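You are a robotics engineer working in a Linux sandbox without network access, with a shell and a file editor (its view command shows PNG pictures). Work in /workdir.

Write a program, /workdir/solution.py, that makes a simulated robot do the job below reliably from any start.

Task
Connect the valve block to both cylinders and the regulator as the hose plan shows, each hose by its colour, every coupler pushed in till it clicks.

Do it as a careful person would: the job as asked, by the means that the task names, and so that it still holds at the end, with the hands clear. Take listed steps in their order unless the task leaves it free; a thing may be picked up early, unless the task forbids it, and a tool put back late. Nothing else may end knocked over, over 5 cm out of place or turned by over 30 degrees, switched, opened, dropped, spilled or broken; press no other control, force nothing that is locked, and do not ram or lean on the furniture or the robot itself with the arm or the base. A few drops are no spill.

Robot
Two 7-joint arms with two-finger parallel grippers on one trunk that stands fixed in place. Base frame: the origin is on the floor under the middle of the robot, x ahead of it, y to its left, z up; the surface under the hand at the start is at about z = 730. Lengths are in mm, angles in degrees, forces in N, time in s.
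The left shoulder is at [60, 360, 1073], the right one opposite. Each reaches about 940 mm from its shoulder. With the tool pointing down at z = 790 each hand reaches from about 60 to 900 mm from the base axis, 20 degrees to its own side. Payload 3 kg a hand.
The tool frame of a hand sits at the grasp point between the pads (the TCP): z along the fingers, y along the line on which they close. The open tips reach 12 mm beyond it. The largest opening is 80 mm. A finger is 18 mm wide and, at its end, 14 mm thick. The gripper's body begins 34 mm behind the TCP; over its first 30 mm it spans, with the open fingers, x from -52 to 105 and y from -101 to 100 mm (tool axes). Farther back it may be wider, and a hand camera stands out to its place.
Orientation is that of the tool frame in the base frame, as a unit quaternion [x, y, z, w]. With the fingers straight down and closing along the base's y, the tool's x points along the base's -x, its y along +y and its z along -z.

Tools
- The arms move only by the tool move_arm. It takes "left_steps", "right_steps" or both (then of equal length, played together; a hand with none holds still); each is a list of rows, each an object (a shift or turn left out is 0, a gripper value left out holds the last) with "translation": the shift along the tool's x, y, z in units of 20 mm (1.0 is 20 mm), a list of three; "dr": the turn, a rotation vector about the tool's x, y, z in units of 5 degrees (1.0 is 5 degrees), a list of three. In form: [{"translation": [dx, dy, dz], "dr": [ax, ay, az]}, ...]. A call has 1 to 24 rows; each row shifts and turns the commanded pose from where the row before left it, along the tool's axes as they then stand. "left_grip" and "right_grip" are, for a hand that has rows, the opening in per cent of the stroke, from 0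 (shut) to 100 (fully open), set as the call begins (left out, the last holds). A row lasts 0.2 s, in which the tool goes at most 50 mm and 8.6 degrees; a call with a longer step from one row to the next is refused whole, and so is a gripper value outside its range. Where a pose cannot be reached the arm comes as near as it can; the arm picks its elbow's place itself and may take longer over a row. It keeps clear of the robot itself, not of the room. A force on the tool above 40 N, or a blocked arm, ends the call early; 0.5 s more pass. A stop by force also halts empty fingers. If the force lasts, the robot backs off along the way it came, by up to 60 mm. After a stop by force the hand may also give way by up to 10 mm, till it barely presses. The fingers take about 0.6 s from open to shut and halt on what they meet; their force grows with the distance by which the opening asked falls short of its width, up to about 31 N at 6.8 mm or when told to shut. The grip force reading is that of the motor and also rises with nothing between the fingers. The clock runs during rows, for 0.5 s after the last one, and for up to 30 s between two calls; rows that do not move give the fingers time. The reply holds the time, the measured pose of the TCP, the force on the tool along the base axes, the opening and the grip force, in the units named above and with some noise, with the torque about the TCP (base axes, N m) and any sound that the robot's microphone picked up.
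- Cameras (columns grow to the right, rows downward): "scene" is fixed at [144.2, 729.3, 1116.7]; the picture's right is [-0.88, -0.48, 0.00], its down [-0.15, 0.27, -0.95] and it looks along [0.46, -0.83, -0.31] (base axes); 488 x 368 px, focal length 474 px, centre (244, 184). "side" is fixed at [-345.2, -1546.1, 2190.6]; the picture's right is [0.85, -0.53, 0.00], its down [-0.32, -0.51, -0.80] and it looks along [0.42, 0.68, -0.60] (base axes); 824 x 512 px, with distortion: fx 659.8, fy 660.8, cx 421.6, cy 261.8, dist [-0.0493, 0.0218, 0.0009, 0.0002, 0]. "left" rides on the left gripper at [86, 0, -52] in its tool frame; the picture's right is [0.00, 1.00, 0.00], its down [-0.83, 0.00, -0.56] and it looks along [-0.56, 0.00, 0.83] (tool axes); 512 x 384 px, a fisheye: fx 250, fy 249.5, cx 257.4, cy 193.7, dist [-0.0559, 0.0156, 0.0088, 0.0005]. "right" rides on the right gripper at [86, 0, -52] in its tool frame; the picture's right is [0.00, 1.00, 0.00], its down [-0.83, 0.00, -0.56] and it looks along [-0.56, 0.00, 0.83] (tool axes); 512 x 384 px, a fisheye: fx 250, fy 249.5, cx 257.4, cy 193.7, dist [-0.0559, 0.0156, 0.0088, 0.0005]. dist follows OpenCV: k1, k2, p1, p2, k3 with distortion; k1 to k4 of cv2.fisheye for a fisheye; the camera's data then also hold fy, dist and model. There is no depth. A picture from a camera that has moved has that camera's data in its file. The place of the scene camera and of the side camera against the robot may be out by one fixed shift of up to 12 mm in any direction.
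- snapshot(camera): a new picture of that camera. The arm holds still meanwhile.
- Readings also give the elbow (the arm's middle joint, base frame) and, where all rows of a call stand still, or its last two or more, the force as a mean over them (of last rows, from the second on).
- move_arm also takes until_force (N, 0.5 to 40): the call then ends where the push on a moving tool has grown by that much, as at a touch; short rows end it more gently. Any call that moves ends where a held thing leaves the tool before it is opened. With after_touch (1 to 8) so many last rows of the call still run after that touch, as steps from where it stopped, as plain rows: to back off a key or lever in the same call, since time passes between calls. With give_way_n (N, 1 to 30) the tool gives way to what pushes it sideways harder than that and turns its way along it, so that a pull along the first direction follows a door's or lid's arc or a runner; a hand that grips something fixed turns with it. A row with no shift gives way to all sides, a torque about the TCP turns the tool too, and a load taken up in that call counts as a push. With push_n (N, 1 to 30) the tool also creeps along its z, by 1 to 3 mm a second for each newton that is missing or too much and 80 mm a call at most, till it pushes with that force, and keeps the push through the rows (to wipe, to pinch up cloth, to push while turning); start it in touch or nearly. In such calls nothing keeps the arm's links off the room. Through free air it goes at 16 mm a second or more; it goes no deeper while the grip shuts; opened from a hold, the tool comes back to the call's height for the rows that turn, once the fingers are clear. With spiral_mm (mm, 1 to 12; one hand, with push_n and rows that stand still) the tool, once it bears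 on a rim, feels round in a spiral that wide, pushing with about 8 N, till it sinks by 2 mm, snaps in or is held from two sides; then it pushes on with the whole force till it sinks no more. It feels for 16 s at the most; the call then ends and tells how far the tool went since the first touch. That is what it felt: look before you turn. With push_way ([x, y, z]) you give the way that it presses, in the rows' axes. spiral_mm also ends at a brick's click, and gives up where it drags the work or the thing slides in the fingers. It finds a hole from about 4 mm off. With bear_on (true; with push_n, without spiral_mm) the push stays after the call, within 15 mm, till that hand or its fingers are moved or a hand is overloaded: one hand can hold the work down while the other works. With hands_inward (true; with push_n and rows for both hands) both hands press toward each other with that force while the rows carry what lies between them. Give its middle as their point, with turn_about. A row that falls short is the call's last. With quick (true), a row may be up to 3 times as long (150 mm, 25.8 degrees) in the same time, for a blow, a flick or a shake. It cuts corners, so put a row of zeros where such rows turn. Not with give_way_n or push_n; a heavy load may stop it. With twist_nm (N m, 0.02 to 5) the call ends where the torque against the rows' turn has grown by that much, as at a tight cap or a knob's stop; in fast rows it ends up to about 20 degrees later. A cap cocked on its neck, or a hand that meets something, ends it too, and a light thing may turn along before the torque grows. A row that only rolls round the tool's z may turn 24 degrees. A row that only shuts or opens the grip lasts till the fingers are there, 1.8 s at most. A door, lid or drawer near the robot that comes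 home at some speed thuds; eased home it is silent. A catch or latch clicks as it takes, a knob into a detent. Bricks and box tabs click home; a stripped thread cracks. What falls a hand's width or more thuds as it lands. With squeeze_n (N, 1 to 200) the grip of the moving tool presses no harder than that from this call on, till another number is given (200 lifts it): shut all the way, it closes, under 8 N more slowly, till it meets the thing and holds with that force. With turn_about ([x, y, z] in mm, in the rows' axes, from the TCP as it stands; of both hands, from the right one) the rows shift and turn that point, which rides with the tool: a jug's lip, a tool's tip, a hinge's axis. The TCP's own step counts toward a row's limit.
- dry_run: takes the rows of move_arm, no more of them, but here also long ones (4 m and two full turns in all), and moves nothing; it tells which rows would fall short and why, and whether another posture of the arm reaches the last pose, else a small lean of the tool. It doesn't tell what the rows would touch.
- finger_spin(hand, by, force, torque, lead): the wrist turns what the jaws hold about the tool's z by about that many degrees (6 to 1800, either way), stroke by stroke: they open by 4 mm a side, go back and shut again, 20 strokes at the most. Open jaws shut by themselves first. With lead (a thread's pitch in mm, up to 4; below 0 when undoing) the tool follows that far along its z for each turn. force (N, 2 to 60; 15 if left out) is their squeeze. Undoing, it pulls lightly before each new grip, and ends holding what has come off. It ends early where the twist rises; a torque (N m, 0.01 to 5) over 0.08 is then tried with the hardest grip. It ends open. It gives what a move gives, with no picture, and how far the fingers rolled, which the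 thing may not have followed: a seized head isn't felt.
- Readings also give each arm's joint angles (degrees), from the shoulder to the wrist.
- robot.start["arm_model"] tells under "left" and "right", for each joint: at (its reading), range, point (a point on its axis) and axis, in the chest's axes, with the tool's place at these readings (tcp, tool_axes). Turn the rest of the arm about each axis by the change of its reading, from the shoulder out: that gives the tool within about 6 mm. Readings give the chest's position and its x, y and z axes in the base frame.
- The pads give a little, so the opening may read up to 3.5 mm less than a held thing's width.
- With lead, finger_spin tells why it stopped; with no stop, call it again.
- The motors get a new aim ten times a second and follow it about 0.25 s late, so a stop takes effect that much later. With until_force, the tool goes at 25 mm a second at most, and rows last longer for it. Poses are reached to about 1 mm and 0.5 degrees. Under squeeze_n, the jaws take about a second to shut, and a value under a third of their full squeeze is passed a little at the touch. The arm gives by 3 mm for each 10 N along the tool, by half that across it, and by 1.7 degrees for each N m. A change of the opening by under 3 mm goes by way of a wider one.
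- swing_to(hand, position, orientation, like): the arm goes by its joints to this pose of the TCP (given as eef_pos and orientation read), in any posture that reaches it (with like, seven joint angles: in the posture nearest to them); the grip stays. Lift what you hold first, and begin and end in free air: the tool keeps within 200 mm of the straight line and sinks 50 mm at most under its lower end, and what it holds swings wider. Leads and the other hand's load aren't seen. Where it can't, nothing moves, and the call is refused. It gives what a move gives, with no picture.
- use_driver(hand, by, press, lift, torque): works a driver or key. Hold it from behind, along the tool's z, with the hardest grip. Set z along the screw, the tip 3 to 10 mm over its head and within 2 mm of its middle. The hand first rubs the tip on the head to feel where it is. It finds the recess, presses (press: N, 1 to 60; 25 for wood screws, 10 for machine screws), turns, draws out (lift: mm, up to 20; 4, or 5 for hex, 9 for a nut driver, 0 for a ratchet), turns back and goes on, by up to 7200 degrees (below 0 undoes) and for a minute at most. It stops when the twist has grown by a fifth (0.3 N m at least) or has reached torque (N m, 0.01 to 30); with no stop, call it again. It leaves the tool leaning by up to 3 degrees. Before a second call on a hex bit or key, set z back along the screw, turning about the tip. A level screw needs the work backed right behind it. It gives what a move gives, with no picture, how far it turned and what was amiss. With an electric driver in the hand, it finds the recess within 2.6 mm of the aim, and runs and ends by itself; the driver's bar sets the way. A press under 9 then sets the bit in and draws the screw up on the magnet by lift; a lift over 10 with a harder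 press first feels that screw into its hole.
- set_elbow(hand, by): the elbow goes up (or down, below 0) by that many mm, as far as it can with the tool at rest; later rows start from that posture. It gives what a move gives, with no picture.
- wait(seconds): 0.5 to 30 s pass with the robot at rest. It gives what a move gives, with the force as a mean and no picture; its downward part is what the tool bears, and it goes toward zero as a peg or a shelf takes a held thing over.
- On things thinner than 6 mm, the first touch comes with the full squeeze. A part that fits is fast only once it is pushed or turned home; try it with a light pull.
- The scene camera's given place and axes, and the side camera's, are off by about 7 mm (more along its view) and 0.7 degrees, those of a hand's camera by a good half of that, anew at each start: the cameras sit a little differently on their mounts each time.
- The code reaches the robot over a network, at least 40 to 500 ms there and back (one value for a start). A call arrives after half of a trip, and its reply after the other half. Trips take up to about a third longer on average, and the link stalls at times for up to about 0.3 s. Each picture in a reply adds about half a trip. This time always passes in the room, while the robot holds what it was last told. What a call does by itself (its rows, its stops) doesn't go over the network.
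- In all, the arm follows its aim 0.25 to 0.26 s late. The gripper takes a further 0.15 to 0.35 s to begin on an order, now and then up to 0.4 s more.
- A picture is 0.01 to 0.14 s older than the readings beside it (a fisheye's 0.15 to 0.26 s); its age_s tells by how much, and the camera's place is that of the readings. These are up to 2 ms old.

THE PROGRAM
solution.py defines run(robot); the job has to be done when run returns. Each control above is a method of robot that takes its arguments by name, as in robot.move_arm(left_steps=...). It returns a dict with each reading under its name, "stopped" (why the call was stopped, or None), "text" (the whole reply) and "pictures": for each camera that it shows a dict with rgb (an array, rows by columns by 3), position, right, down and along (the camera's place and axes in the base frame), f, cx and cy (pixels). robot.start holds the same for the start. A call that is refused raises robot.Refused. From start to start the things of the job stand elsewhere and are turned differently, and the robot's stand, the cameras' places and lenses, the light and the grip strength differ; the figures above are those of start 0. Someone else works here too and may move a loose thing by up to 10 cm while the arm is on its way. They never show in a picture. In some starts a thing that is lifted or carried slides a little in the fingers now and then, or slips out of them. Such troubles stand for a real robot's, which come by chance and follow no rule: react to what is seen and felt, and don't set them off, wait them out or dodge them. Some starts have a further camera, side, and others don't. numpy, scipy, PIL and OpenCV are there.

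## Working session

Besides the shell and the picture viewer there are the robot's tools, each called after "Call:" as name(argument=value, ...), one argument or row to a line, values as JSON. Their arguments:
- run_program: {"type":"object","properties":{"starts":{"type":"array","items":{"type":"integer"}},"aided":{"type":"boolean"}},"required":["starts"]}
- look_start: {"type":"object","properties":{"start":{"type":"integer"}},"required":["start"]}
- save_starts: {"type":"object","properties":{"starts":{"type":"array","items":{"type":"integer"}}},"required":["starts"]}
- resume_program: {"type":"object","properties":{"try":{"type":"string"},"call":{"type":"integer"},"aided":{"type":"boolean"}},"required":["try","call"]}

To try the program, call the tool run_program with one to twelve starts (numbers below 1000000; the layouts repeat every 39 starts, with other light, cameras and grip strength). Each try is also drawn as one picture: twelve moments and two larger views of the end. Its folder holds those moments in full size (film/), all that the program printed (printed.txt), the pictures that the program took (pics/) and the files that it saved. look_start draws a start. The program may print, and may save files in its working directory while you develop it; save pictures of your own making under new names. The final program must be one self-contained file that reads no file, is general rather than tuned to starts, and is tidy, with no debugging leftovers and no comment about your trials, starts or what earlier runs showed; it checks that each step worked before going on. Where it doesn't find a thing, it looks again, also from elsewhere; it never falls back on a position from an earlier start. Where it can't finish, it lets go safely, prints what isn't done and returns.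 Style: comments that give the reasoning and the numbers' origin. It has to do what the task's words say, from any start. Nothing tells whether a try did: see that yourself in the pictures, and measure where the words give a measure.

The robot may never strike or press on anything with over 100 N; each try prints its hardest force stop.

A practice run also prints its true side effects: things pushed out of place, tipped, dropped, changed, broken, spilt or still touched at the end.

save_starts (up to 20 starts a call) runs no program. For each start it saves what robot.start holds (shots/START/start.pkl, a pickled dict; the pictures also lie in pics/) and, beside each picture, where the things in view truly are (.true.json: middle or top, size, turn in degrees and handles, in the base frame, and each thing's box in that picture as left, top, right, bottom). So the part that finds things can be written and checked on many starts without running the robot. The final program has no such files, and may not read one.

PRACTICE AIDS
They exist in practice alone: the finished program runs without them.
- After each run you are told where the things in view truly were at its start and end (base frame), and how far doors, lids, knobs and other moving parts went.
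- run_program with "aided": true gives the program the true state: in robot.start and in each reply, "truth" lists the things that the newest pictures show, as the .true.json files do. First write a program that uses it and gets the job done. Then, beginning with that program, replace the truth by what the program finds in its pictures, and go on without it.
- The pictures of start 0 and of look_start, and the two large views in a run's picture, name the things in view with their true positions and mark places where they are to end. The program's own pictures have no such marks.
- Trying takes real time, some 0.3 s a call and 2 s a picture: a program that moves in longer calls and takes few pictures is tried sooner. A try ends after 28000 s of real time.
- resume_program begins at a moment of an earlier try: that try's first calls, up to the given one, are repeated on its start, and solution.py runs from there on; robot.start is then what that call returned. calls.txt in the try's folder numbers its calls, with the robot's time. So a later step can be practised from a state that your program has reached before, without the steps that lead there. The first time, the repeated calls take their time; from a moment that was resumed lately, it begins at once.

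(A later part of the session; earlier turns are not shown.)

Call:
run_program(
  starts=[4,6,7,8,9,11],
  aided=true,
)

```text
start 4: the program ran to its end; ended at 1755 s after 817 calls; force stops 0; side effects: none; picture: runs/018_start4/film.png
truly, at the start (base frame, mm): red air hose middle [538.0, 55.0, 734.0]; red coupler middle [505.0, 310.0, 737.0], turned 7.0 degrees; red coupler middle [569.0, -201.0, 737.0], turned -173.0 degrees; yellow air hose middle [469.0, -137.0, 737.0]; yellow coupler middle [514.0, 115.0, 738.0], turned -14.0 degrees; yellow coupler middle [473.0, -393.0, 737.0], turned -173.0 degrees; green air hose middle [656.0, 66.0, 734.0]; green coupler middle [662.0, 324.0, 737.0], turned -1.0 degrees; green coupler middle [651.0, -191.0, 737.0], turned 179.0 degrees; black air hose middle [487.0, -85.0, 734.0]; black coupler middle [430.0, 165.0, 737.0], turned 9.0 degrees; black coupler middle [542.0, -336.0, 737.0], turned -171.0 degrees; blue air hose middle [604.0, -57.0, 734.0]; blue coupler middle [589.0, 200.0, 737.0], turned 3.0 degrees; blue coupler middle [618.0, -314.0, 737.0], turned -177.0 degrees; hose plan middle [899.0, 0.0, 898.0], turned -91.0 degrees
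truly, at the end (base frame, mm): red air hose middle [566.0, 123.0, 754.0]; red coupler middle [698.0, 171.0, 775.0], turned -90.0 degrees; red coupler middle [698.0, 61.0, 775.0], turned -90.0 degrees; yellow air hose middle [572.0, -81.0, 753.0]; yellow coupler middle [698.0, 21.0, 775.0], turned -90.0 degrees; yellow coupler middle [698.0, -189.0, 775.0], turned -90.0 degrees; green air hose middle [588.0, 139.0, 751.0]; green coupler middle [698.0, 291.0, 775.0], turned -89.0 degrees; green coupler middle [698.0, -19.0, 775.0], turned -90.0 degrees; black air hose middle [577.0, -179.0, 752.0]; black coupler middle [698.0, -59.0, 775.0], turned -90.0 degrees; black coupler middle [698.0, -309.0, 775.0], turned -90.0 degrees; blue air hose middle [592.0, -259.0, 752.0]; blue coupler middle [698.0, -99.0, 775.0], turned -90.0 degrees; blue coupler middle [698.0, -424.0, 775.0], turned -90.0 degrees; steel rest block middle [270.0, -820.0, 772.0], turned -90.0 degrees
0sy 1sy 2sk 3sk 4sr 5sr 6sb 7sb 8rg 9sg 10sg 11pg+[1,-1,2] 12pg+[0,0,1] 13pb+[0,0,1] 14sb 15pb+[1,0,2] 16pr+[1,-1,1] 17pr+[0,0,1] 18pk+[1,0,1] 19sk 20pk+[0,0,0] plug yellow: DROP at [-54, 40, 85, 0]
c3:None c3:None c3:None 21py 22sy 23sy 24py+[0,0,1] plug yellow: DROP at [-58, 40, 91, 0]
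c3:None c3:None c3:None 25py shift yellow: the fingers didn't close on it alone
26sy 27sy 28sy 29py+[-1,0,0] c0:0.0 c1:0.5 c2:0.5 c3:1.0 c4:1.0 c5:0.0 c6:0.5 c7:1.0 c8:0.5 c9:0.5

start 6: the program ran to its end; ended at 1833 s after 932 calls; force stops 0; side effects: none; picture: runs/018_start6/film.png
truly, at the start (base frame, mm): red air hose middle [523.0, 38.0, 735.0]; red coupler middle [498.0, 293.0, 737.0], turned 4.0 degrees; red coupler middle [512.0, -215.0, 738.0], turned 167.0 degrees; yellow air hose middle [447.0, -61.0, 734.0]; yellow coupler middle [411.0, 194.0, 737.0], turned 8.0 degrees; yellow coupler middle [482.0, -316.0, 737.0], turned -172.0 degrees; green air hose middle [676.0, -28.0, 734.0]; green coupler middle [673.0, 230.0, 737.0], turned 1.0 degrees; green coupler middle [680.0, -285.0, 737.0], turned -179.0 degrees; black air hose middle [547.0, -104.0, 735.0]; black coupler middle [548.0, 152.0, 738.0], turned -5.0 degrees; black coupler middle [560.0, -361.0, 737.0], turned -178.0 degrees; blue air hose middle [622.0, -89.0, 734.0]; blue coupler middle [603.0, 168.0, 737.0], turned 4.0 degrees; blue coupler middle [640.0, -346.0, 737.0], turned -176.0 degrees; hose plan middle [875.0, 9.0, 898.0], turned -89.0 degrees
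truly, at the end (base frame, mm): red air hose middle [566.0, 120.0, 753.0]; red coupler middle [698.0, 171.0, 775.0], turned -90.0 degrees; red coupler middle [698.0, 61.0, 775.0], turned -90.0 degrees; yellow air hose middle [572.0, -78.0, 753.0]; yellow coupler middle [698.0, 21.0, 775.0], turned -90.0 degrees; yellow coupler middle [698.0, -189.0, 775.0], turned -90.0 degrees; green air hose middle [589.0, 137.0, 754.0]; green coupler middle [698.0, 291.0, 775.0], turned -89.0 degrees; green coupler middle [698.0, -19.0, 775.0], turned -90.0 degrees; black air hose middle [576.0, -182.0, 754.0]; black coupler middle [698.0, -59.0, 775.0], turned -89.0 degrees; black coupler middle [698.0, -309.0, 775.0], turned -90.0 degrees; blue air hose middle [592.0, -259.0, 752.0]; blue coupler middle [698.0, -99.0, 775.0], turned -90.0 degrees; blue coupler middle [698.0, -424.0, 775.0], turned -90.0 degrees; steel rest block middle [270.0, -820.0, 772.0], turned -90.0 degrees
0sy 1sy 2sk 3sk 4sk 5sr 6sb 7sb 8rg 9sg 10sg 11pg+[2,0,1] 12pg+[2,0,1] HEARD ['heard: thud']
plug blue: DROP at [-76, -80, 119, 0]
c6:None c6:None c6:None 13pb 14sb HEARD ['heard: thud']
plug blue: DROP at [-73, -405, 115, 0]
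c9:None c9:None c9:None 15pb 16sb 17rb HEARD ['heard: thud']
plug blue: DROP at [-57, -405, 89, 0]
c9:None c9:None c9:None 18pb 19sb 20sb 21pb+[-1,0,1] 22pb+[0,0,1] 23prNO[-1,-1,1]+[1,0,-1] 24sr 25sr 26sr 27pr+[1,0,1] 28pk+[-1,0,1] 29sk 30pk+[2,0,1] 31py+[0,0,1] 32sy 33py+[-1,0,2] c0:0.0 c1:0.5 c2:0.0 c3:0.5 c4:0.0 c5:-0.5 c6:0.5 c7:0.5 c8:-0.5 c9:0.0

start 7: the program ran to its end; ended at 1522 s after 787 calls; force stops 1, the hardest at 40 N; side effects: none; picture: runs/018_start7/film.png
truly, at the start (base frame, mm): red air hose middle [549.0, -84.0, 734.0]; red coupler middle [529.0, 172.0, 737.0], turned 4.0 degrees; red coupler middle [568.0, -341.0, 737.0], turned -176.0 degrees; yellow air hose middle [457.0, -53.0, 734.0]; yellow coupler middle [484.0, 203.0, 737.0], turned -6.0 degrees; yellow coupler middle [430.0, -309.0, 737.0], turned 174.0 degrees; green air hose middle [686.0, -55.0, 734.0]; green coupler middle [686.0, 202.0, 737.0], turned 0.0 degrees; green coupler middle [686.0, -313.0, 737.0], turned -180.0 degrees; black air hose middle [513.0, -203.0, 734.0]; black coupler middle [474.0, 51.0, 742.0], turned 14.0 degrees; black coupler middle [520.0, -459.0, 737.0], turned 178.0 degrees; blue air hose middle [663.0, -206.0, 734.0]; blue coupler middle [654.0, 52.0, 737.0], turned 2.0 degrees; blue coupler middle [672.0, -463.0, 737.0], turned -178.0 degrees
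truly, at the end (base frame, mm): red air hose middle [566.0, 21.0, 754.0]; red coupler middle [698.0, 71.0, 775.0], turned -90.0 degrees; red coupler middle [698.0, -39.0, 775.0], turned -90.0 degrees; yellow air hose middle [572.0, -178.0, 754.0]; yellow coupler middle [698.0, -79.0, 775.0], turned -90.0 degrees; yellow coupler middle [698.0, -289.0, 775.0], turned -90.0 degrees; green air hose middle [588.0, 39.0, 750.0]; green coupler middle [698.0, 191.0, 774.0], turned -90.0 degrees; green coupler middle [698.0, -119.0, 775.0], turned -91.0 degrees; black air hose middle [577.0, -279.0, 752.0]; black coupler middle [698.0, -159.0, 775.0], turned -90.0 degrees; black coupler middle [698.0, -409.0, 775.0], turned -90.0 degrees; blue air hose middle [592.0, -359.0, 754.0]; blue coupler middle [698.0, -199.0, 775.0], turned -89.0 degrees; blue coupler middle [698.0, -524.0, 775.0], turned -90.0 degrees
0sy 1sy 2sk 3sk 4sr 5sr 6rb 7sb 8sb 9rg 10sg 11sg 12pg+[2,1,2] HEARD ['heard: thud']
plug green: DROP at [-78, 310, 122, 0]
c0:None c0:None c0:None 13pg 14sg 15pg+[1,-1,2] 16pb+[0,0,1] 17pb+[1,1,2] 18pr+[2,0,0] plug red: DROP at [-62, 190, 97, 0]
c1:None c1:None c1:None 19pr plug red: something lies under the fingers
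c1:None c1:None c1:None 20pr 21sr 22pr+[1,0,1] 23pk+[0,1,3] 24pk+[2,0,1] 25py+[0,0,2] shift yellow: the arm didn't get there
26sy 27sy 28py+[2,1,1] c0:1.5 c1:0.0 c2:0.0 c3:1.0 c4:0.5 c5:0.0 c6:0.0 c7:0.0 c8:-0.5 c9:-0.5

start 8: the program ran to its end; ended at 2090 s after 1044 calls; force stops 0; side effects: none; picture: runs/018_start8/film.png
truly, at the start (base frame, mm): red air hose middle [571.0, -156.0, 734.0]; red coupler middle [554.0, 99.0, 737.0], turned 5.0 degrees; red coupler middle [541.0, -407.0, 737.0], turned 162.0 degrees; yellow air hose middle [497.0, -67.0, 734.0]; yellow coupler middle [539.0, 187.0, 737.0], turned -10.0 degrees; yellow coupler middle [455.0, -321.0, 737.0], turned 171.0 degrees; green air hose middle [618.0, -33.0, 734.0]; green coupler middle [584.0, 222.0, 737.0], turned 8.0 degrees; green coupler middle [651.0, -289.0, 737.0], turned -172.0 degrees; black air hose middle [542.0, -252.0, 739.0]; black coupler middle [509.0, 3.0, 738.0], turned -172.0 degrees; black coupler middle [593.0, -504.0, 737.0], turned 15.0 degrees; blue air hose middle [692.0, -191.0, 734.0]; blue coupler middle [694.0, 67.0, 737.0], turned 0.0 degrees; blue coupler middle [690.0, -448.0, 737.0], turned 180.0 degrees
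truly, at the end (base frame, mm): red air hose middle [566.0, 25.0, 753.0]; red coupler middle [698.0, 71.0, 775.0], turned -90.0 degrees; red coupler middle [698.0, -39.0, 775.0], turned -90.0 degrees; yellow air hose middle [572.0, -179.0, 752.0]; yellow coupler middle [698.0, -79.0, 775.0], turned -90.0 degrees; yellow coupler middle [698.0, -289.0, 775.0], turned -90.0 degrees; green air hose middle [588.0, 39.0, 751.0]; green coupler middle [698.0, 191.0, 775.0], turned -90.0 degrees; green coupler middle [698.0, -119.0, 775.0], turned -90.0 degrees; black air hose middle [575.0, -293.0, 760.0]; black coupler middle [698.0, -159.0, 774.0], turned 91.0 degrees; black coupler middle [697.0, -409.0, 775.0], turned 89.0 degrees; blue air hose middle [594.0, -361.0, 754.0]; blue coupler middle [698.0, -199.0, 775.0], turned -90.0 degrees; blue coupler middle [699.0, -524.0, 775.0], turned -90.0 degrees
0sy 1sy 2sk 3sk 4sr 5sr 6sg 7sg 8rb 9rb 10sb 11pb+[1,1,1] 12pb+[0,1,0] 13pg+[1,0,0] 14sg 15pg+[1,1,1] HEARD ['heard: thud']
plug red: DROP at [-68, 190, 107, 0]
c1:None c1:None c1:None 16pr 17sr 18sr 19pr+[-2,0,1] HEARD ['heard: thud']
plug red: DROP at [-108, 31, 125, -16]
c2:None c2:None c2:None 20pr 21pr+[-1,0,1] plug black: DROP at [-211, 42, 125, 42]
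c5:None c5:None c5:None 22pk 23pk+[3,1,0] 24sk HEARD ['heard: thud']
plug black: DROP at [-70, -40, 109, 0]
c5:None c5:None c5:None 25pk shift black: something lies under the fingers
26sk 27py+[-1,1,1] shift black: the arm was stopped
28sk shift black: the fingers didn't close on it alone
29sk shift black: the fingers didn't close on it alone
30sk shift yellow: the arm didn't get there
31sy shift black: the fingers didn't close on it alone
32sk shift black: the arm was stopped
33sk plug black: the fingers didn't close on it alone
c5:None c5:None c5:None 34pk 35pk+[1,0,-2] shift yellow: the way down is blocked
36sy HEARD ['heard: thud']
37sy 38py+[1,1,0] c0:0.5 c1:0.5 c2:0.0 c3:0.5 c4:0.5 c5:0.5 c6:0.0 c7:0.5 c8:1.0 c9:0.0

start 9: the program ran to its end; ended at 1433 s after 787 calls; force stops 1, the hardest at 40 N; side effects: none; picture: runs/018_start9/film.png
truly, at the start (base frame, mm): red air hose middle [559.0, -104.0, 734.0]; red coupler middle [558.0, 154.0, 737.0], turned 1.0 degrees; red coupler middle [562.0, -361.0, 737.0], turned -178.0 degrees; yellow air hose middle [450.0, -111.0, 734.0]; yellow coupler middle [444.0, 146.0, 737.0], turned 2.0 degrees; yellow coupler middle [459.0, -369.0, 737.0], turned -177.0 degrees; green air hose middle [687.0, -131.0, 734.0]; green coupler middle [674.0, 126.0, 737.0], turned 2.0 degrees; green coupler middle [697.0, -388.0, 737.0], turned -179.0 degrees; black air hose middle [535.0, -12.0, 734.0]; black coupler middle [556.0, 241.0, 737.0], turned -12.0 degrees; black coupler middle [576.0, -264.0, 738.0], turned -160.0 degrees; blue air hose middle [643.0, -49.0, 734.0]; blue coupler middle [605.0, 206.0, 737.0], turned 9.0 degrees; blue coupler middle [662.0, -305.0, 737.0], turned 180.0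 degrees; hose plan middle [880.0, -29.0, 898.0], turned -92.0 degrees
truly, at the end (base frame, mm): red air hose middle [567.0, 73.0, 754.0]; red coupler middle [699.0, 121.0, 775.0], turned -90.0 degrees; red coupler middle [698.0, 10.0, 775.0], turned -88.0 degrees; yellow air hose middle [572.0, -129.0, 753.0]; yellow coupler middle [698.0, -29.0, 775.0], turned -90.0 degrees; yellow coupler middle [698.0, -239.0, 775.0], turned -90.0 degrees; green air hose middle [589.0, 89.0, 751.0]; green coupler middle [699.0, 241.0, 775.0], turned -90.0 degrees; green coupler middle [698.0, -69.0, 775.0], turned -90.0 degrees; black air hose middle [577.0, -230.0, 752.0]; black coupler middle [698.0, -109.0, 775.0], turned -90.0 degrees; black coupler middle [698.0, -359.0, 775.0], turned -90.0 degrees; blue air hose middle [593.0, -311.0, 755.0]; blue coupler middle [698.0, -149.0, 775.0], turned -90.0 degrees; blue coupler middle [698.0, -474.0, 775.0], turned -89.0 degrees; steel rest block middle [270.0, -870.0, 772.0], turned -90.0 degrees
0sy shift yellow: the arm didn't get there
1sy 2sy 3sk 4sk 5sr 6sr 7rb 8sb 9sb 10rg 11rg 12sg 13pg+[0,-1,1] 14sg 15pg+[0,-1,2] plug blue: the way down is blocked
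c9:None c9:None c9:None 16pb 17pb+[3,0,0] 18pb+[0,0,2] 19pr+[-2,0,2] HEARD ['heard: thud']
plug red: DROP at [-78, 80, 121, 0]
c2:None c2:None c2:None 20pr 21sr 22pr+[1,-2,1] 23pk+[1,0,0] 24sk 25pk+[0,0,2] 26py+[1,1,1] 27sy 28py+[0,0,2] c0:0.5 c1:-0.5 c2:0.5 c3:1.0 c4:0.5 c5:0.0 c6:0.5 c7:0.5 c8:0.5 c9:-0.5

start 11: the program ran to its end; ended at 1986 s after 918 calls; force stops 0; side effects: none; picture: runs/018_start11/film.png
truly, at the start (base frame, mm): red air hose middle [563.0, 25.0, 734.0]; red coupler middle [558.0, 283.0, 737.0], turned 1.0 degrees; red coupler middle [568.0, -232.0, 737.0], turned -179.0 degrees; yellow air hose middle [442.0, -41.0, 734.0]; yellow coupler middle [481.0, 214.0, 737.0], turned -9.0 degrees; yellow coupler middle [402.0, -295.0, 737.0], turned 171.0 degrees; green air hose middle [626.0, -118.0, 735.0]; green coupler middle [685.0, 126.0, 738.0], turned -28.0 degrees; green coupler middle [624.0, -374.0, 737.0], turned -178.0 degrees; black air hose middle [490.0, -83.0, 734.0]; black coupler middle [522.0, 172.0, 737.0], turned -7.0 degrees; black coupler middle [459.0, -339.0, 737.0], turned 173.0 degrees; blue air hose middle [642.0, 25.0, 734.0]; blue coupler middle [610.0, 279.0, 737.0], turned 4.0 degrees; blue coupler middle [672.0, -230.0, 737.0], turned -176.0 degrees
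truly, at the end (base frame, mm): red air hose middle [567.0, 125.0, 754.0]; red coupler middle [698.0, 171.0, 775.0], turned -90.0 degrees; red coupler middle [698.0, 61.0, 775.0], turned -90.0 degrees; yellow air hose middle [572.0, -78.0, 754.0]; yellow coupler middle [698.0, 21.0, 775.0], turned -90.0 degrees; yellow coupler middle [699.0, -189.0, 775.0], turned -90.0 degrees; green air hose middle [589.0, 132.0, 756.0]; green coupler middle [698.0, 291.0, 775.0], turned 90.0 degrees; green coupler middle [698.0, -19.0, 775.0], turned 90.0 degrees; black air hose middle [577.0, -180.0, 751.0]; black coupler middle [698.0, -59.0, 775.0], turned -90.0 degrees; black coupler middle [698.0, -309.0, 775.0], turned -90.0 degrees; blue air hose middle [592.0, -264.0, 756.0]; blue coupler middle [698.0, -99.0, 775.0], turned 91.0 degrees; blue coupler middle [698.0, -424.0, 775.0], turned 90.0 degrees; steel rest block middle [270.0, -820.0, 772.0], turned -90.0 degrees
0sy 1sy 2sk 3sk 4sr 5sr 6rg 7sg 8sg 9sg 10rb 11sb 12sb 13pb+[-1,1,0] 14sb HEARD ['heard: thud']
plug blue: DROP at [-66, -80, 103, 0]
c6:None c6:None c6:None 15pb 16rb 17pb+[1,1,-1] 18pg+[0,0,1] 19sg HEARD ['heard: thud']
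plug green: DROP at [-57, 0, 89, 0]
c4:None c4:None c4:None 20pg 21rg 22sg HEARD ['heard: thud']
plug green: DROP at [-74, 0, 115, 0]
c4:None c4:None c4:None 23pg 24rg plug green: DROP at [-56, 0, 87, 0]
c4:None c4:None c4:None 25pg 26sg 27pgNO[-4,1,-4]+[6,0,0] 28pr+[0,0,1] 29pr+[1,0,1] 30pk+[-2,1,0] 31pk+[0,1,1] 32py+[0,1,0] 33sy 34py+[1,1,2] c0:0.0 c1:0.5 c2:0.0 c3:0.5 c4:-0.5 c5:0.0 c6:0.0 c7:0.5 c8:0.0 c9:1.0
```

```bash
cd /workdir && ls && wc -l src/* && cat build.sh && cat src/a_head.py src/b_arm.py
```

```text
__pycache__
build.sh
dev
old
pics
runs
shots
solution.py
src
start0
view
   95 src/a_head.py
  130 src/b_arm.py
   46 src/c_view.py
   75 src/d_rig.py
   29 src/e_colour.py
   32 src/f_plan.py
  177 src/g_table.py
  281 src/h_planner.py
  167 src/i_hands.py
  179 src/j_job.py
   88 src/z_debug.py
 1299 total
#!/bin/bash
cd /workdir
if [ "$1" = final ]; then cat src/[a-y]_*.py > solution.py; else cat src/[a-z]_*.py > solution.py; fi
python -m py_compile solution.py && wc -l solution.py
"""Connect the air hoses of a pneumatic rig as its hose plan shows.

The hands' cameras find the row of ports, calibrate themselves on it and read the plan.
Then one loop runs until all ten ports are filled: look at the table, choose one step, look
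at its site from close by, do it. A step plugs a coupler, or first makes one free to be
gripped, by raking its hose away from the rail or by shifting it to a clear place.

Lengths are in mm, angles in degrees, forces in N. Nearly all geometry is in the rig frame:
its origin is on the table under the middle valve port, x runs into the ports, y to the
left, z up. A tool pose is (x, y, z, yaw, lean, roll): all angles 0 is fingers down with
the camera on the robot's side, and lean tips the fingers forward.
"""
from dataclasses import dataclass
from itertools import islice, product

import cv2
import numpy as np
from scipy import ndimage
from scipy.optimize import least_squares
from scipy.spatial.transform import Rotation

HANDS = ("left", "right")
COLOURS = ("red", "yellow", "green", "blue", "black")

# The rig's build, measured in rectified close-ups of it.
TABLE_Z = 730.0
PORT_NAMES = ("CLAMP OUT", "CLAMP IN", "1", "2", "3", "4", "P", "FEED OUT", "FEED IN", "AIR")
PORT_Y = np.array([310.0, 190, 80, 40, 0, -40, -80, -170, -290, -405])
PORT_Z = 45.0
PORTS = np.stack([0 * PORT_Y, PORT_Y, 0 * PORT_Y + PORT_Z], -1)
RING_RADII = (5.3, 9.6)
# Solid parts as (x of the front, y from, y to, top); all behind a front counts as solid.
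RIG_BOXES = np.array([
    [10, -465, 405, 21],      # rail
    [0, 170, 330, 71],        # CLAMP cylinder
    [0, -110, 110, 81],       # valve block
    [0, -310, -150, 71],      # FEED cylinder
    [0, -435, -375, 96],      # regulator
    [18, -375, 170, 55],      # piston rods
    [25, -70, 70, 105],       # solenoids with their buttons
    [20, -425, -385, 125],    # the regulator's knob
    [70, -500, 500, 345],     # wherever the plan may stand
], float)

# A coupler along its axis, from the middle of its coloured hexagon (15 across flats).
BODY_END, TIP_END, FERRULE_END = 13.0, 26.0, -23.0
LYING_Z = 7.5
# A hose is 6 thick. Its run is a row of points from one coupler's middle to the other's.
RUN_STEP, RUN_POINTS = 5.0, 103
SPAN = RUN_STEP * (RUN_POINTS - 1)


class Unfinished(Exception):
    """The job cannot go on."""


class Setback(Exception):
    """A step didn't work out; the job goes on from a new look at the table."""


def rotation(yaw, pitch=0.0, roll=0.0):
    """Axes turned by yaw about z, with x then raised by pitch, then rolled about x."""
    return Rotation.from_euler("ZYX", [yaw, -pitch, roll], degrees=True).as_matrix()


FINGERS_DOWN = np.diag([-1.0, 1.0, -1.0])


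def tool_axes(pose):
    return rotation(*pose[3:]) @ FINGERS_DOWN


def tool_pose(point, yaw=0.0, lean=0.0):
    return np.array([*point, yaw, lean, 0.0])


def shifted(pose, x=0.0, y=0.0, z=0.0):
    return pose + [x, y, z, 0, 0, 0]


def heading(yaw):
    return np.stack([np.cos(np.radians(yaw)), np.sin(np.radians(yaw))], -1)


def nearest_angle(angle, near):
    return near + (angle - near + 180) % 360 - 180


def sample(image, uv):
    """Bilinear values of an image at a 2-D array of (column, row) places; 0 outside it."""
    return cv2.remap(image, uv.astype(np.float32), None, cv2.INTER_LINEAR)


def ramp(value, zero, one):
    return np.clip((value - zero) / (one - zero), 0, 1)


# ---------------------------------------------------------------------------- arms

class Arm:
    """One arm with its gripper and camera, moved by poses in the rig frame."""

    STROKE = 80.0
    CAMERA_PLACE = np.array([86.4, 0.0, -51.8])

    def __init__(self, robot, hand):
        self.robot, self.hand, self.reply = robot, hand, robot.start
        self.side = 1 if hand == "left" else -1
        self.shoulder = np.add(robot.start["chest position"], robot.start["arm_model"][hand]["point"][0])
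        self.easy_joints = list(self.read("joint angles"))
        picture = robot.start["pictures"][hand]
        place, axes = self.base_pose()
        self.camera_axes = axes.T @ picture_axes(picture)
        # The TCP reading and the camera's given place disagree by a steady millimetre or so.
        self.offset = picture["position"] - (place + axes @ self.CAMERA_PLACE)
        self.mount_error = np.zeros(6)      # the camera's true seat: shift, rotation vector
        self.table_colour = None
        self.aim = np.zeros(6)
        self.set_rig(np.array([0.0, 0.0, TABLE_Z, 0.0]))

    def set_rig(self, rig):
        """Place the rig frame: (x, y, z, yaw) in the base frame, as this arm sees it."""
        self.rig, self.rig_axes = rig, rotation(rig[3])
        self.aim = self.pose()

    def read(self, name):
        return self.reply[f"{self.hand}_{name}"]

    def base_pose(self):
        return np.array(self.read("eef_pos")), Rotation.from_quat(self.read("orientation")).as_matrix()

    def to_base(self, pose):
        return self.rig[:3] + self.rig_axes @ pose[:3], self.rig_axes @ tool_axes(pose)

    def pose(self):
        """The measured pose, its yaw counted on from the commanded one."""
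        place, axes = self.base_pose()
        turn = Rotation.from_matrix(self.rig_axes.T @ axes @ FINGERS_DOWN)
        yaw, dip, roll = turn.as_euler("ZYX", degrees=True)
        return np.r_[(place - self.rig[:3]) @ self.rig_axes, nearest_angle(yaw, self.aim[3]), -dip, roll]

    def force(self):
        return np.array(self.reply.get(f"{self.hand}_mean force", self.read("force"))) @ self.rig_axes

    def width(self):
        return self.read("gripper_width")

    def strain(self, *poses):
        """How near its limits the arm comes in these poses: 1 at the edge of its reach.

        As dry_run tells, the wrist (250 behind the TCP) gets from 262 to 790 off the shoulder,
        with the hand turned from 145 outward to 160 inward of the line between the two.
        """
        strains = []
        for pose in poses:
            place, axes = self.to_base(pose)
            x, y, _ = place - 250 * axes[:, 2] - self.shoulder
            inward = self.side * (np.degrees(np.arctan2(y, x)) - pose[3])
            strains.append(np.linalg.norm([(np.hypot(x, y) - 522) / 254, (inward - 10) / 150], 8))
        return max(strains)

    def call(self, rows, opening=None, **options):
        if opening is not None:
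            options[f"{self.hand}_grip"] = min(100 * opening / self.STROKE, 100)
        self.reply = self.robot.move_arm(**{f"{self.hand}_steps": rows}, **options)
        return self.reply

    def still(self, rows=1, **options):
        return self.call([{"translation": [0, 0, 0]}] * rows, **options)

    def travel(self, *poses, step=40.0, rest=0, **options):
        """Go through the poses by at most `step` mm a row; False if stopped or fallen short."""
        way = [self.aim]
        for pose in poses:
            change = pose - way[-1]
            count = max(np.linalg.norm(change[:3]) / step, np.abs(change[3:]).sum() / 8.0, 1)
            way.extend(np.linspace(way[-1], pose, int(np.ceil(count)) + 1)[1:])
        way += way[-1:] * rest
        for first in range(0, len(way) - 1, 24):
            part, rows = way[first:first + 25], []
            for before, after in zip(part, part[1:]):
                axes = tool_axes(before)
                turn = Rotation.from_matrix(axes.T @ tool_axes(after)).as_rotvec(degrees=True)
                rows.append({"translation": ((after - before)[:3] @ axes / 20).tolist(),
                             "dr": (turn / 5).tolist()})
            reply = self.call(rows, **options)
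            self.aim = part[-1]
            if reply["stopped"] or "out of reach" in reply["text"]:
                self.aim = self.pose()      # the robot has given up the rest of the way
                return False
        return True

    def go(self, *poses, **options):
        """Travel in free air, and make up for it if the commanded pose has drifted."""
        if not self.travel(*poses, **options):
            return False
        miss = np.abs(self.pose() - self.aim)
        if miss[:3].max() > 4 or miss[3:].max() > 1.2:
            self.aim = self.pose()
            return self.travel(poses[-1], step=10)
        return True

    def settle(self, pose):
        """Trim the commanded pose, as joint friction leaves the tool up to 3 mm off."""
        for _ in range(2):
            miss = (pose - self.pose())[:3]
            if np.linalg.norm(miss) < 1.0:
                break
            self.travel(shifted(self.aim, *(0.7 * miss)))

    def look(self):
        return View(self, self.robot.snapshot(camera=self.hand)["pictures"][self.hand])

    def reset_posture(self):
        """The elbow wanders over many moves, into postures that cost the wrist its range."""
        if abs(self.read("joint angles")[2]) < 20:
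            return
        place, axes = self.to_base(self.aim)
        try:
            self.reply = self.robot.swing_to(
                hand=self.hand, position=place.tolist(), like=self.easy_joints,
                orientation=Rotation.from_matrix(axes).as_quat().tolist())
        except self.robot.Refused:
            return
        self.aim = self.pose()
```

```bash
cd /workdir && cat src/i_hands.py src/j_job.py
```

```text
# ---------------------------------------------------------------------------- doing a step

HOVER_Z = 125.0     # from here up the gripper may turn anywhere in front of the rig
LOW_Z = 42.0        # the fingertips are still above anything that lies on the table


def at_height(pose, z):
    return np.r_[pose[:2], z, pose[3:]]


def must(done, trouble):
    if not done:
        raise Setback(trouble)


def touch_down(arm, pose, opening):
    """Lower the fingers to just over the table; how far above it they have come to rest.

    They keep off it, as the stiff arm jolts when they close while touching.
    """
    must(arm.go(at_height(pose, HOVER_Z), opening=opening), "the arm didn't get there")
    must(arm.go(at_height(pose, LOW_Z), step=20), "the way down is blocked")
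    arm.settle(at_height(pose, LOW_Z))
    for _ in range(2):      # the first stop may be for a hose that gives way
        if arm.travel(at_height(arm.aim, pose[2] + 3), step=5, until_force=5):
            arm.travel(shifted(arm.aim, z=pose[2] + 0.9 - arm.pose()[2]), step=1, until_force=3)
            break
    return arm.pose()[2] - pose[2]


def grip(arm, least, most):
    arm.still(4, opening=0)
    must(least < arm.width() < most, "the fingers didn't close on it alone")


def carry(arm, *poses, **options):
    width = arm.width()
    arrived = arm.go(*poses, **options)
    must(arm.width() > width - 2.5, "it slipped out of the fingers")
    must(arrived, "the arm was stopped")


def lay_down(arm, pose):
    """Lower what is held to a pose on the table, or till it rests on something."""
    arm.travel(at_height(pose, min(arm.aim[2], LOW_Z)), step=15)
    arm.travel(shifted(pose, z=2.5), step=5, until_force=5)


def let_go(arm):
    """Open wide enough for any hose between the fingers to pass, and go straight up."""
    arm.still(3, opening=max(22, arm.width() + 6))
    arm.aim = arm.pose()
    arm.travel(shifted(arm.aim, z=25), step=12)
    arm.travel(at_height(arm.aim, max(arm.aim[2], 150)), step=30)


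def rake(job, step):
    arm, (start, finish) = step.arm, step.way
    must(touch_down(arm, start, 0) < 8, "the fingers didn't get down behind the hose")
    arm.travel(shifted(arm.pose(), z=1.5))
    drawn = arm.travel(shifted(finish, z=1.5), step=5, until_force=12)
    arm.travel(shifted(arm.aim, x=5))
    must(drawn, "the hose is caught")


def shift(job, step):
    arm, (start, *aloft, finish) = step.arm, step.way
    pinch = step.opening == PINCH_OPENING
    must(touch_down(arm, start, step.opening) < (3 if pinch else 8), "something lies under the fingers")
    grip(arm, *((2.5, 8) if pinch else (12.5, 18.5)))
    # Among plugged hoses a tug could draw out a coupler, which takes 30 N.
    care = {"until_force": 8, "step": 5} if job.filled.any() and start[0] > LANES[-1] - 20 else {"step": 18}
    try:
        carry(arm, *aloft, **care)
    except Setback:
        finish = at_height(arm.aim, start[2])
        raise
    finally:
        lay_down(arm, finish)


def plug(job, step):
    arm, (start, seat) = step.arm, step.way
    must(touch_down(arm, start, GRIP_OPENING) < 3, "something lies under the fingers")
    grip(arm, 14.3, 17.5)
    seat = shifted(seat, z=arm.pose()[2] - start[2])
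    # High up the hose passes over the earlier loops instead of pushing them.
    before = at_height(shifted(seat, x=-60), HOVER_Z)
    try:
        carry(arm, at_height(start, HOVER_Z), before, shifted(seat, x=-30, z=26), step=25)
        must(held_colour(arm) == step.colour, "it is another hose's coupler")
        push_home(arm, seat)
    except Setback:
        if arm.width() > 2.5:
            if arm.aim[0] > before[0]:
                arm.go(np.r_[before[0], arm.aim[1:]], step=10)
            arm.go(at_height(arm.aim, HOVER_Z), at_height(start, HOVER_Z), step=25)
            lay_down(arm, start)
        raise
    job.filled[step.port] = True


def held_colour(arm):
    """The colour of the hose just behind the held coupler, which itself is in the shade.

    A coloured hose fills over half of the patch; the bluish metal beside it under a quarter.
    """
    view = arm.look()
    spots = np.insert(patch((-33, -24), (-3, 3), 1), 2, -4.5, 1)
    ratio = sample(view.rgb, view.project(arm.pose()[:3] + spots)[None]) / arm.table_colour
    shares = classify(ratio.astype(np.float32), 1.0)[0, :, :COLOURS.index("black")].mean(0)
    return shares.argmax() if shares.max() > 0.38 else COLOURS.index("black")


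def press(arm, force, spiral):
    """Feel for the hole with the coupler's tip and push; whether it clicked."""
    reply = arm.still(3, push_n=force, spiral_mm=spiral, push_way=(tool_axes(arm.aim).T @ [1, 0, 0]).tolist())
    arm.aim = arm.pose()
    must(arm.width() > 12, "it slipped out of the fingers")
    return any(line.startswith("heard") and "snap" in line for line in reply["text"].splitlines())


def press_again(arm, seat):
    """Grip a coupler anew that sticks in its port short of the click, and push harder."""
    for _ in range(2):
        arm.still(3, opening=21)
        must(arm.travel(shifted(seat, x=-5, z=-2), step=5, until_force=10), "the fingers don't get round it")
        arm.settle(shifted(seat, x=-5, z=-2))
        grip(arm, 13, 18.5)
        if press(arm, 28, 3):
            return True
    return False


def push_home(arm, seat):
    front = shifted(seat, x=BODY_END - TIP_END - 6)
    for spiral in (7, 12):
        for force in (6, 10):
            if arm.travel(shifted(front, x=-6), front, step=5, until_force=force):
                break
        arm.settle(front)
        if press(arm, 20, spiral) or (arm.aim[0] > seat[0] - 8 and press_again(arm, seat)):
            return
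        arm.travel(np.r_[front[0], arm.aim[1:]], step=5)
    raise Setback("the coupler didn't go in")


def stand_off(view, port):
    """How far short of home a coupler stands in a port; None if there is none.

    Its ferrule is bright in all of R, G and B; the hexagon and the hose are dark in one at least.
    """
    spots = np.insert(patch((-70, -8), (-1, 1), 0.5), 2, 5, 1).reshape(5, -1, 3)
    ratio = sample(view.rgb, view.project(PORTS[port] + spots)) / view.arm.table_colour
    line, shifts = np.log(ratio.min(-1).mean(0) + 0.05), np.arange(-3, 15, 0.5)

    def mean(rear, front):
        return np.array([line[np.abs(spots[0, :, 0] + shift - (rear + front) / 2) <= (front - rear) / 2].mean()
                         for shift in shifts])

    contrast = mean(-37, -27) - np.maximum(mean(-26, -16), mean(-46, -38))
    return shifts[contrast.argmax()] if contrast.max() > 0.4 else None


ACTIONS = {"plug": plug, "shift": shift, "rake": rake}


# ---------------------------------------------------------------------------- the job

def look_pose(x, y, height):
    """The pose that puts the camera about over a place, short of the rig's solid parts."""
    return tool_pose([min(x + 60, -25), y, height], 0, -20)


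class Job:
    MOST_STEPS = 70

    def __init__(self, robot):
        self.robot = robot
        self.arms = [Arm(robot, hand) for hand in HANDS]
        self.plan = None
        self.filled = np.zeros(len(PORTS), bool)
        self.lanes = {}     # the x of each hose's lane, till all are laid out
        self.spent = []     # the steps since a coupler last went in

    def arm_for(self, *poses):
        """The arm that reaches these poses more easily; None if neither does."""
        arm = min(self.arms, key=lambda arm: arm.strain(*poses))
        return arm if arm.strain(*poses) < 1 else None

    def stand_by(self, arm):
        """Take an arm out of the other's way, high at its own side."""
        pose = tool_pose((np.array([340, arm.side * 600, 1100]) - arm.rig[:3]) @ arm.rig_axes)
        if np.abs(arm.aim - pose).max() > 5:
            arm.go(pose)

    def make_way(self, arm, *poses):
        """Send the other arm aside unless it is well clear of these poses."""
        other = self.arms[arm is self.arms[0]]
        if any(arm.side * (pose[1] - other.aim[1]) < 380 for pose in poses):
            self.stand_by(other)

    def view_from(self, arm, pose):
        self.make_way(arm, pose)
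        if np.abs(arm.aim - pose).max() > 5:
            arm.go(pose, rest=2)    # the rest rows outlast the lag of the arm and the picture
        return arm.look()

    def set_up(self):
        views = [View(arm, self.robot.start["pictures"][arm.hand]) for arm in self.arms]
        rig = find_rig(views)
        for x, y, lean in ((450, 220, 0), (520, 330, 10), (560, 180, 20)):
            if rig is None:
                rig = find_rig([self.view_from(arm, tool_pose([x, arm.side * y, 330], 0, lean)) for arm in self.arms])
        if rig is None:
            raise Unfinished("the row of ports wasn't found")
        for arm in self.arms:
            arm.set_rig(rig)
        for arm in self.arms:
            self.stand_by(self.arms[arm is self.arms[0]])
            self.study_rig(arm)
        if self.plan is None:
            raise Unfinished("the hose plan couldn't be read")

    def study_rig(self, arm):
        """Read the plan, and look at the ports from near and far and from both sides."""
        side, views = arm.side, []
        y = side * 75 - 15
        for x, aside in ((-60, 0), (-30, -side * 70), (-30, side * 70)):
            if self.plan is None:
                self.plan = read_plan(self.view_from(arm, tool_pose([x, y + aside, 320], 0, 40)))
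        for higher in (0, 30):
            for x, aside, z, yaw, lean in ((-130, 0, 190, 0, 22), (-70, 150, 120, 0, 22), (-110, -50, 130, -35, 5),
                                           (-70, 60, 110, 35, 15), (-50, -20, 100, 0, 15)):
                views.append(self.view_from(arm, tool_pose([x - higher, y + side * aside, z + higher], side * yaw, lean)))
            found = calibrate(arm, views)
            arm.go(shifted(arm.aim, x=-60, z=100))
            if found:
                return
        raise Unfinished("the ports couldn't be measured")

    def survey(self):
        """Each hand looks at its half of the table, the one that worked last going first."""
        survey = Survey()
        for arm in sorted(self.arms, key=lambda arm: arm.aim[2]):
            inner, outer = (look_pose(x, arm.side * 240 - 30, 260) for x in (-140, -350))
            for pose in sorted((inner, outer), key=lambda pose: abs(pose[0] - arm.aim[0])):
                survey.add(self.view_from(arm, pose))
                if pose is outer:       # out here the hand has room to stray
                    arm.reset_posture()
        return survey

    def next_step(self, survey):
        planner = Planner(self, Table(survey, self.plan, self.filled))
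        step = self.lanes is not None and planner.lay_out()
        if not step and len(planner.hoses) == len(set(self.plan[~self.filled])):
            self.lanes = None
        return step or (planner.connect() if self.lanes is None else None)

    def choose(self):
        """The next step, checked from close by; None if nothing more can be done."""
        survey = self.survey()
        further = [look_pose(x, y, 200) for x in (-380, -230, -70) for y in (-450, -200, 100, 380)]
        for _ in range(len(further) + 6):
            step = self.next_step(survey)
            if step is None:
                if not further:
                    return None
                pose = further.pop()
                arm = self.arm_for(pose)
            elif survey.shows_closely(step.way[0]):
                return step
            else:
                arm, pose = step.arm, look_pose(*step.way[0][:2], 150)
            if arm:
                survey.add(self.view_from(arm, pose))
        return step

    def do(self, step):
        self.make_way(step.arm, *step.way)
        self.spent.append(step)
        if step.lane:
            self.lanes[step.colour] = step.lane
        try:
            ACTIONS[step.kind](self, step)
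        except Setback as trouble:
            print(f"{step.kind} {COLOURS[step.colour]}: {trouble}")
            self.spent.append(step)     # a step that fails counts double
        finally:
            let_go(step.arm)
        if step.kind == "plug":
            if self.filled[step.port]:
                self.spent = []
            else:
                self.check_port(step.port)

    def check_port(self, port):
        """See whether a port has its coupler, and press it again if it stands out.

        A latched coupler has 3 mm of play; one that hasn't clicked sticks 4 to 5 short.
        """
        seat = seated_pose(port, 15)
        arm = min(self.arms, key=lambda arm: arm.strain(seat))
        for x, z in ((-25, 140), (-35, 125), (-25, 150)):
            short = stand_off(self.view_from(arm, tool_pose([x, PORT_Y[port], z])), port)
            home = short is not None and short <= 2.5
            if home and self.filled[port]:
                return
            if short is not None:
                try:
                    must(arm.go(at_height(shifted(seat, x=-5), HOVER_Z)), "the arm didn't get there")
                    self.filled[port] |= press_again(arm, seat) or home
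                except Setback as trouble:
                    print(f"press at {PORT_NAMES[port]}: {trouble}")
                finally:
                    let_go(arm)
        self.filled[port] &= home

    def work(self):
        for _ in range(self.MOST_STEPS):
            step = None if self.filled.all() else self.choose()
            if step:
                self.do(step)
                continue
            before = self.filled.copy()
            for port in range(len(PORTS)):
                self.check_port(port)
            if self.filled.all():
                return
            if (self.filled == before).all():
                raise Unfinished("no loose coupler can be found or freed")
        raise Unfinished("too many steps have failed")


def run(robot):
    job = Job(robot)
    try:
        job.set_up()
        job.work()
    except (Unfinished, robot.Refused) as reason:
        left = ", ".join(name for name, filled in zip(PORT_NAMES, job.filled) if not filled)
        print(f"Not finished: {reason}. Ports without a hose: {left}.")
    for arm in sorted(job.arms, key=lambda arm: arm.aim[2]):
        job.stand_by(arm)
```

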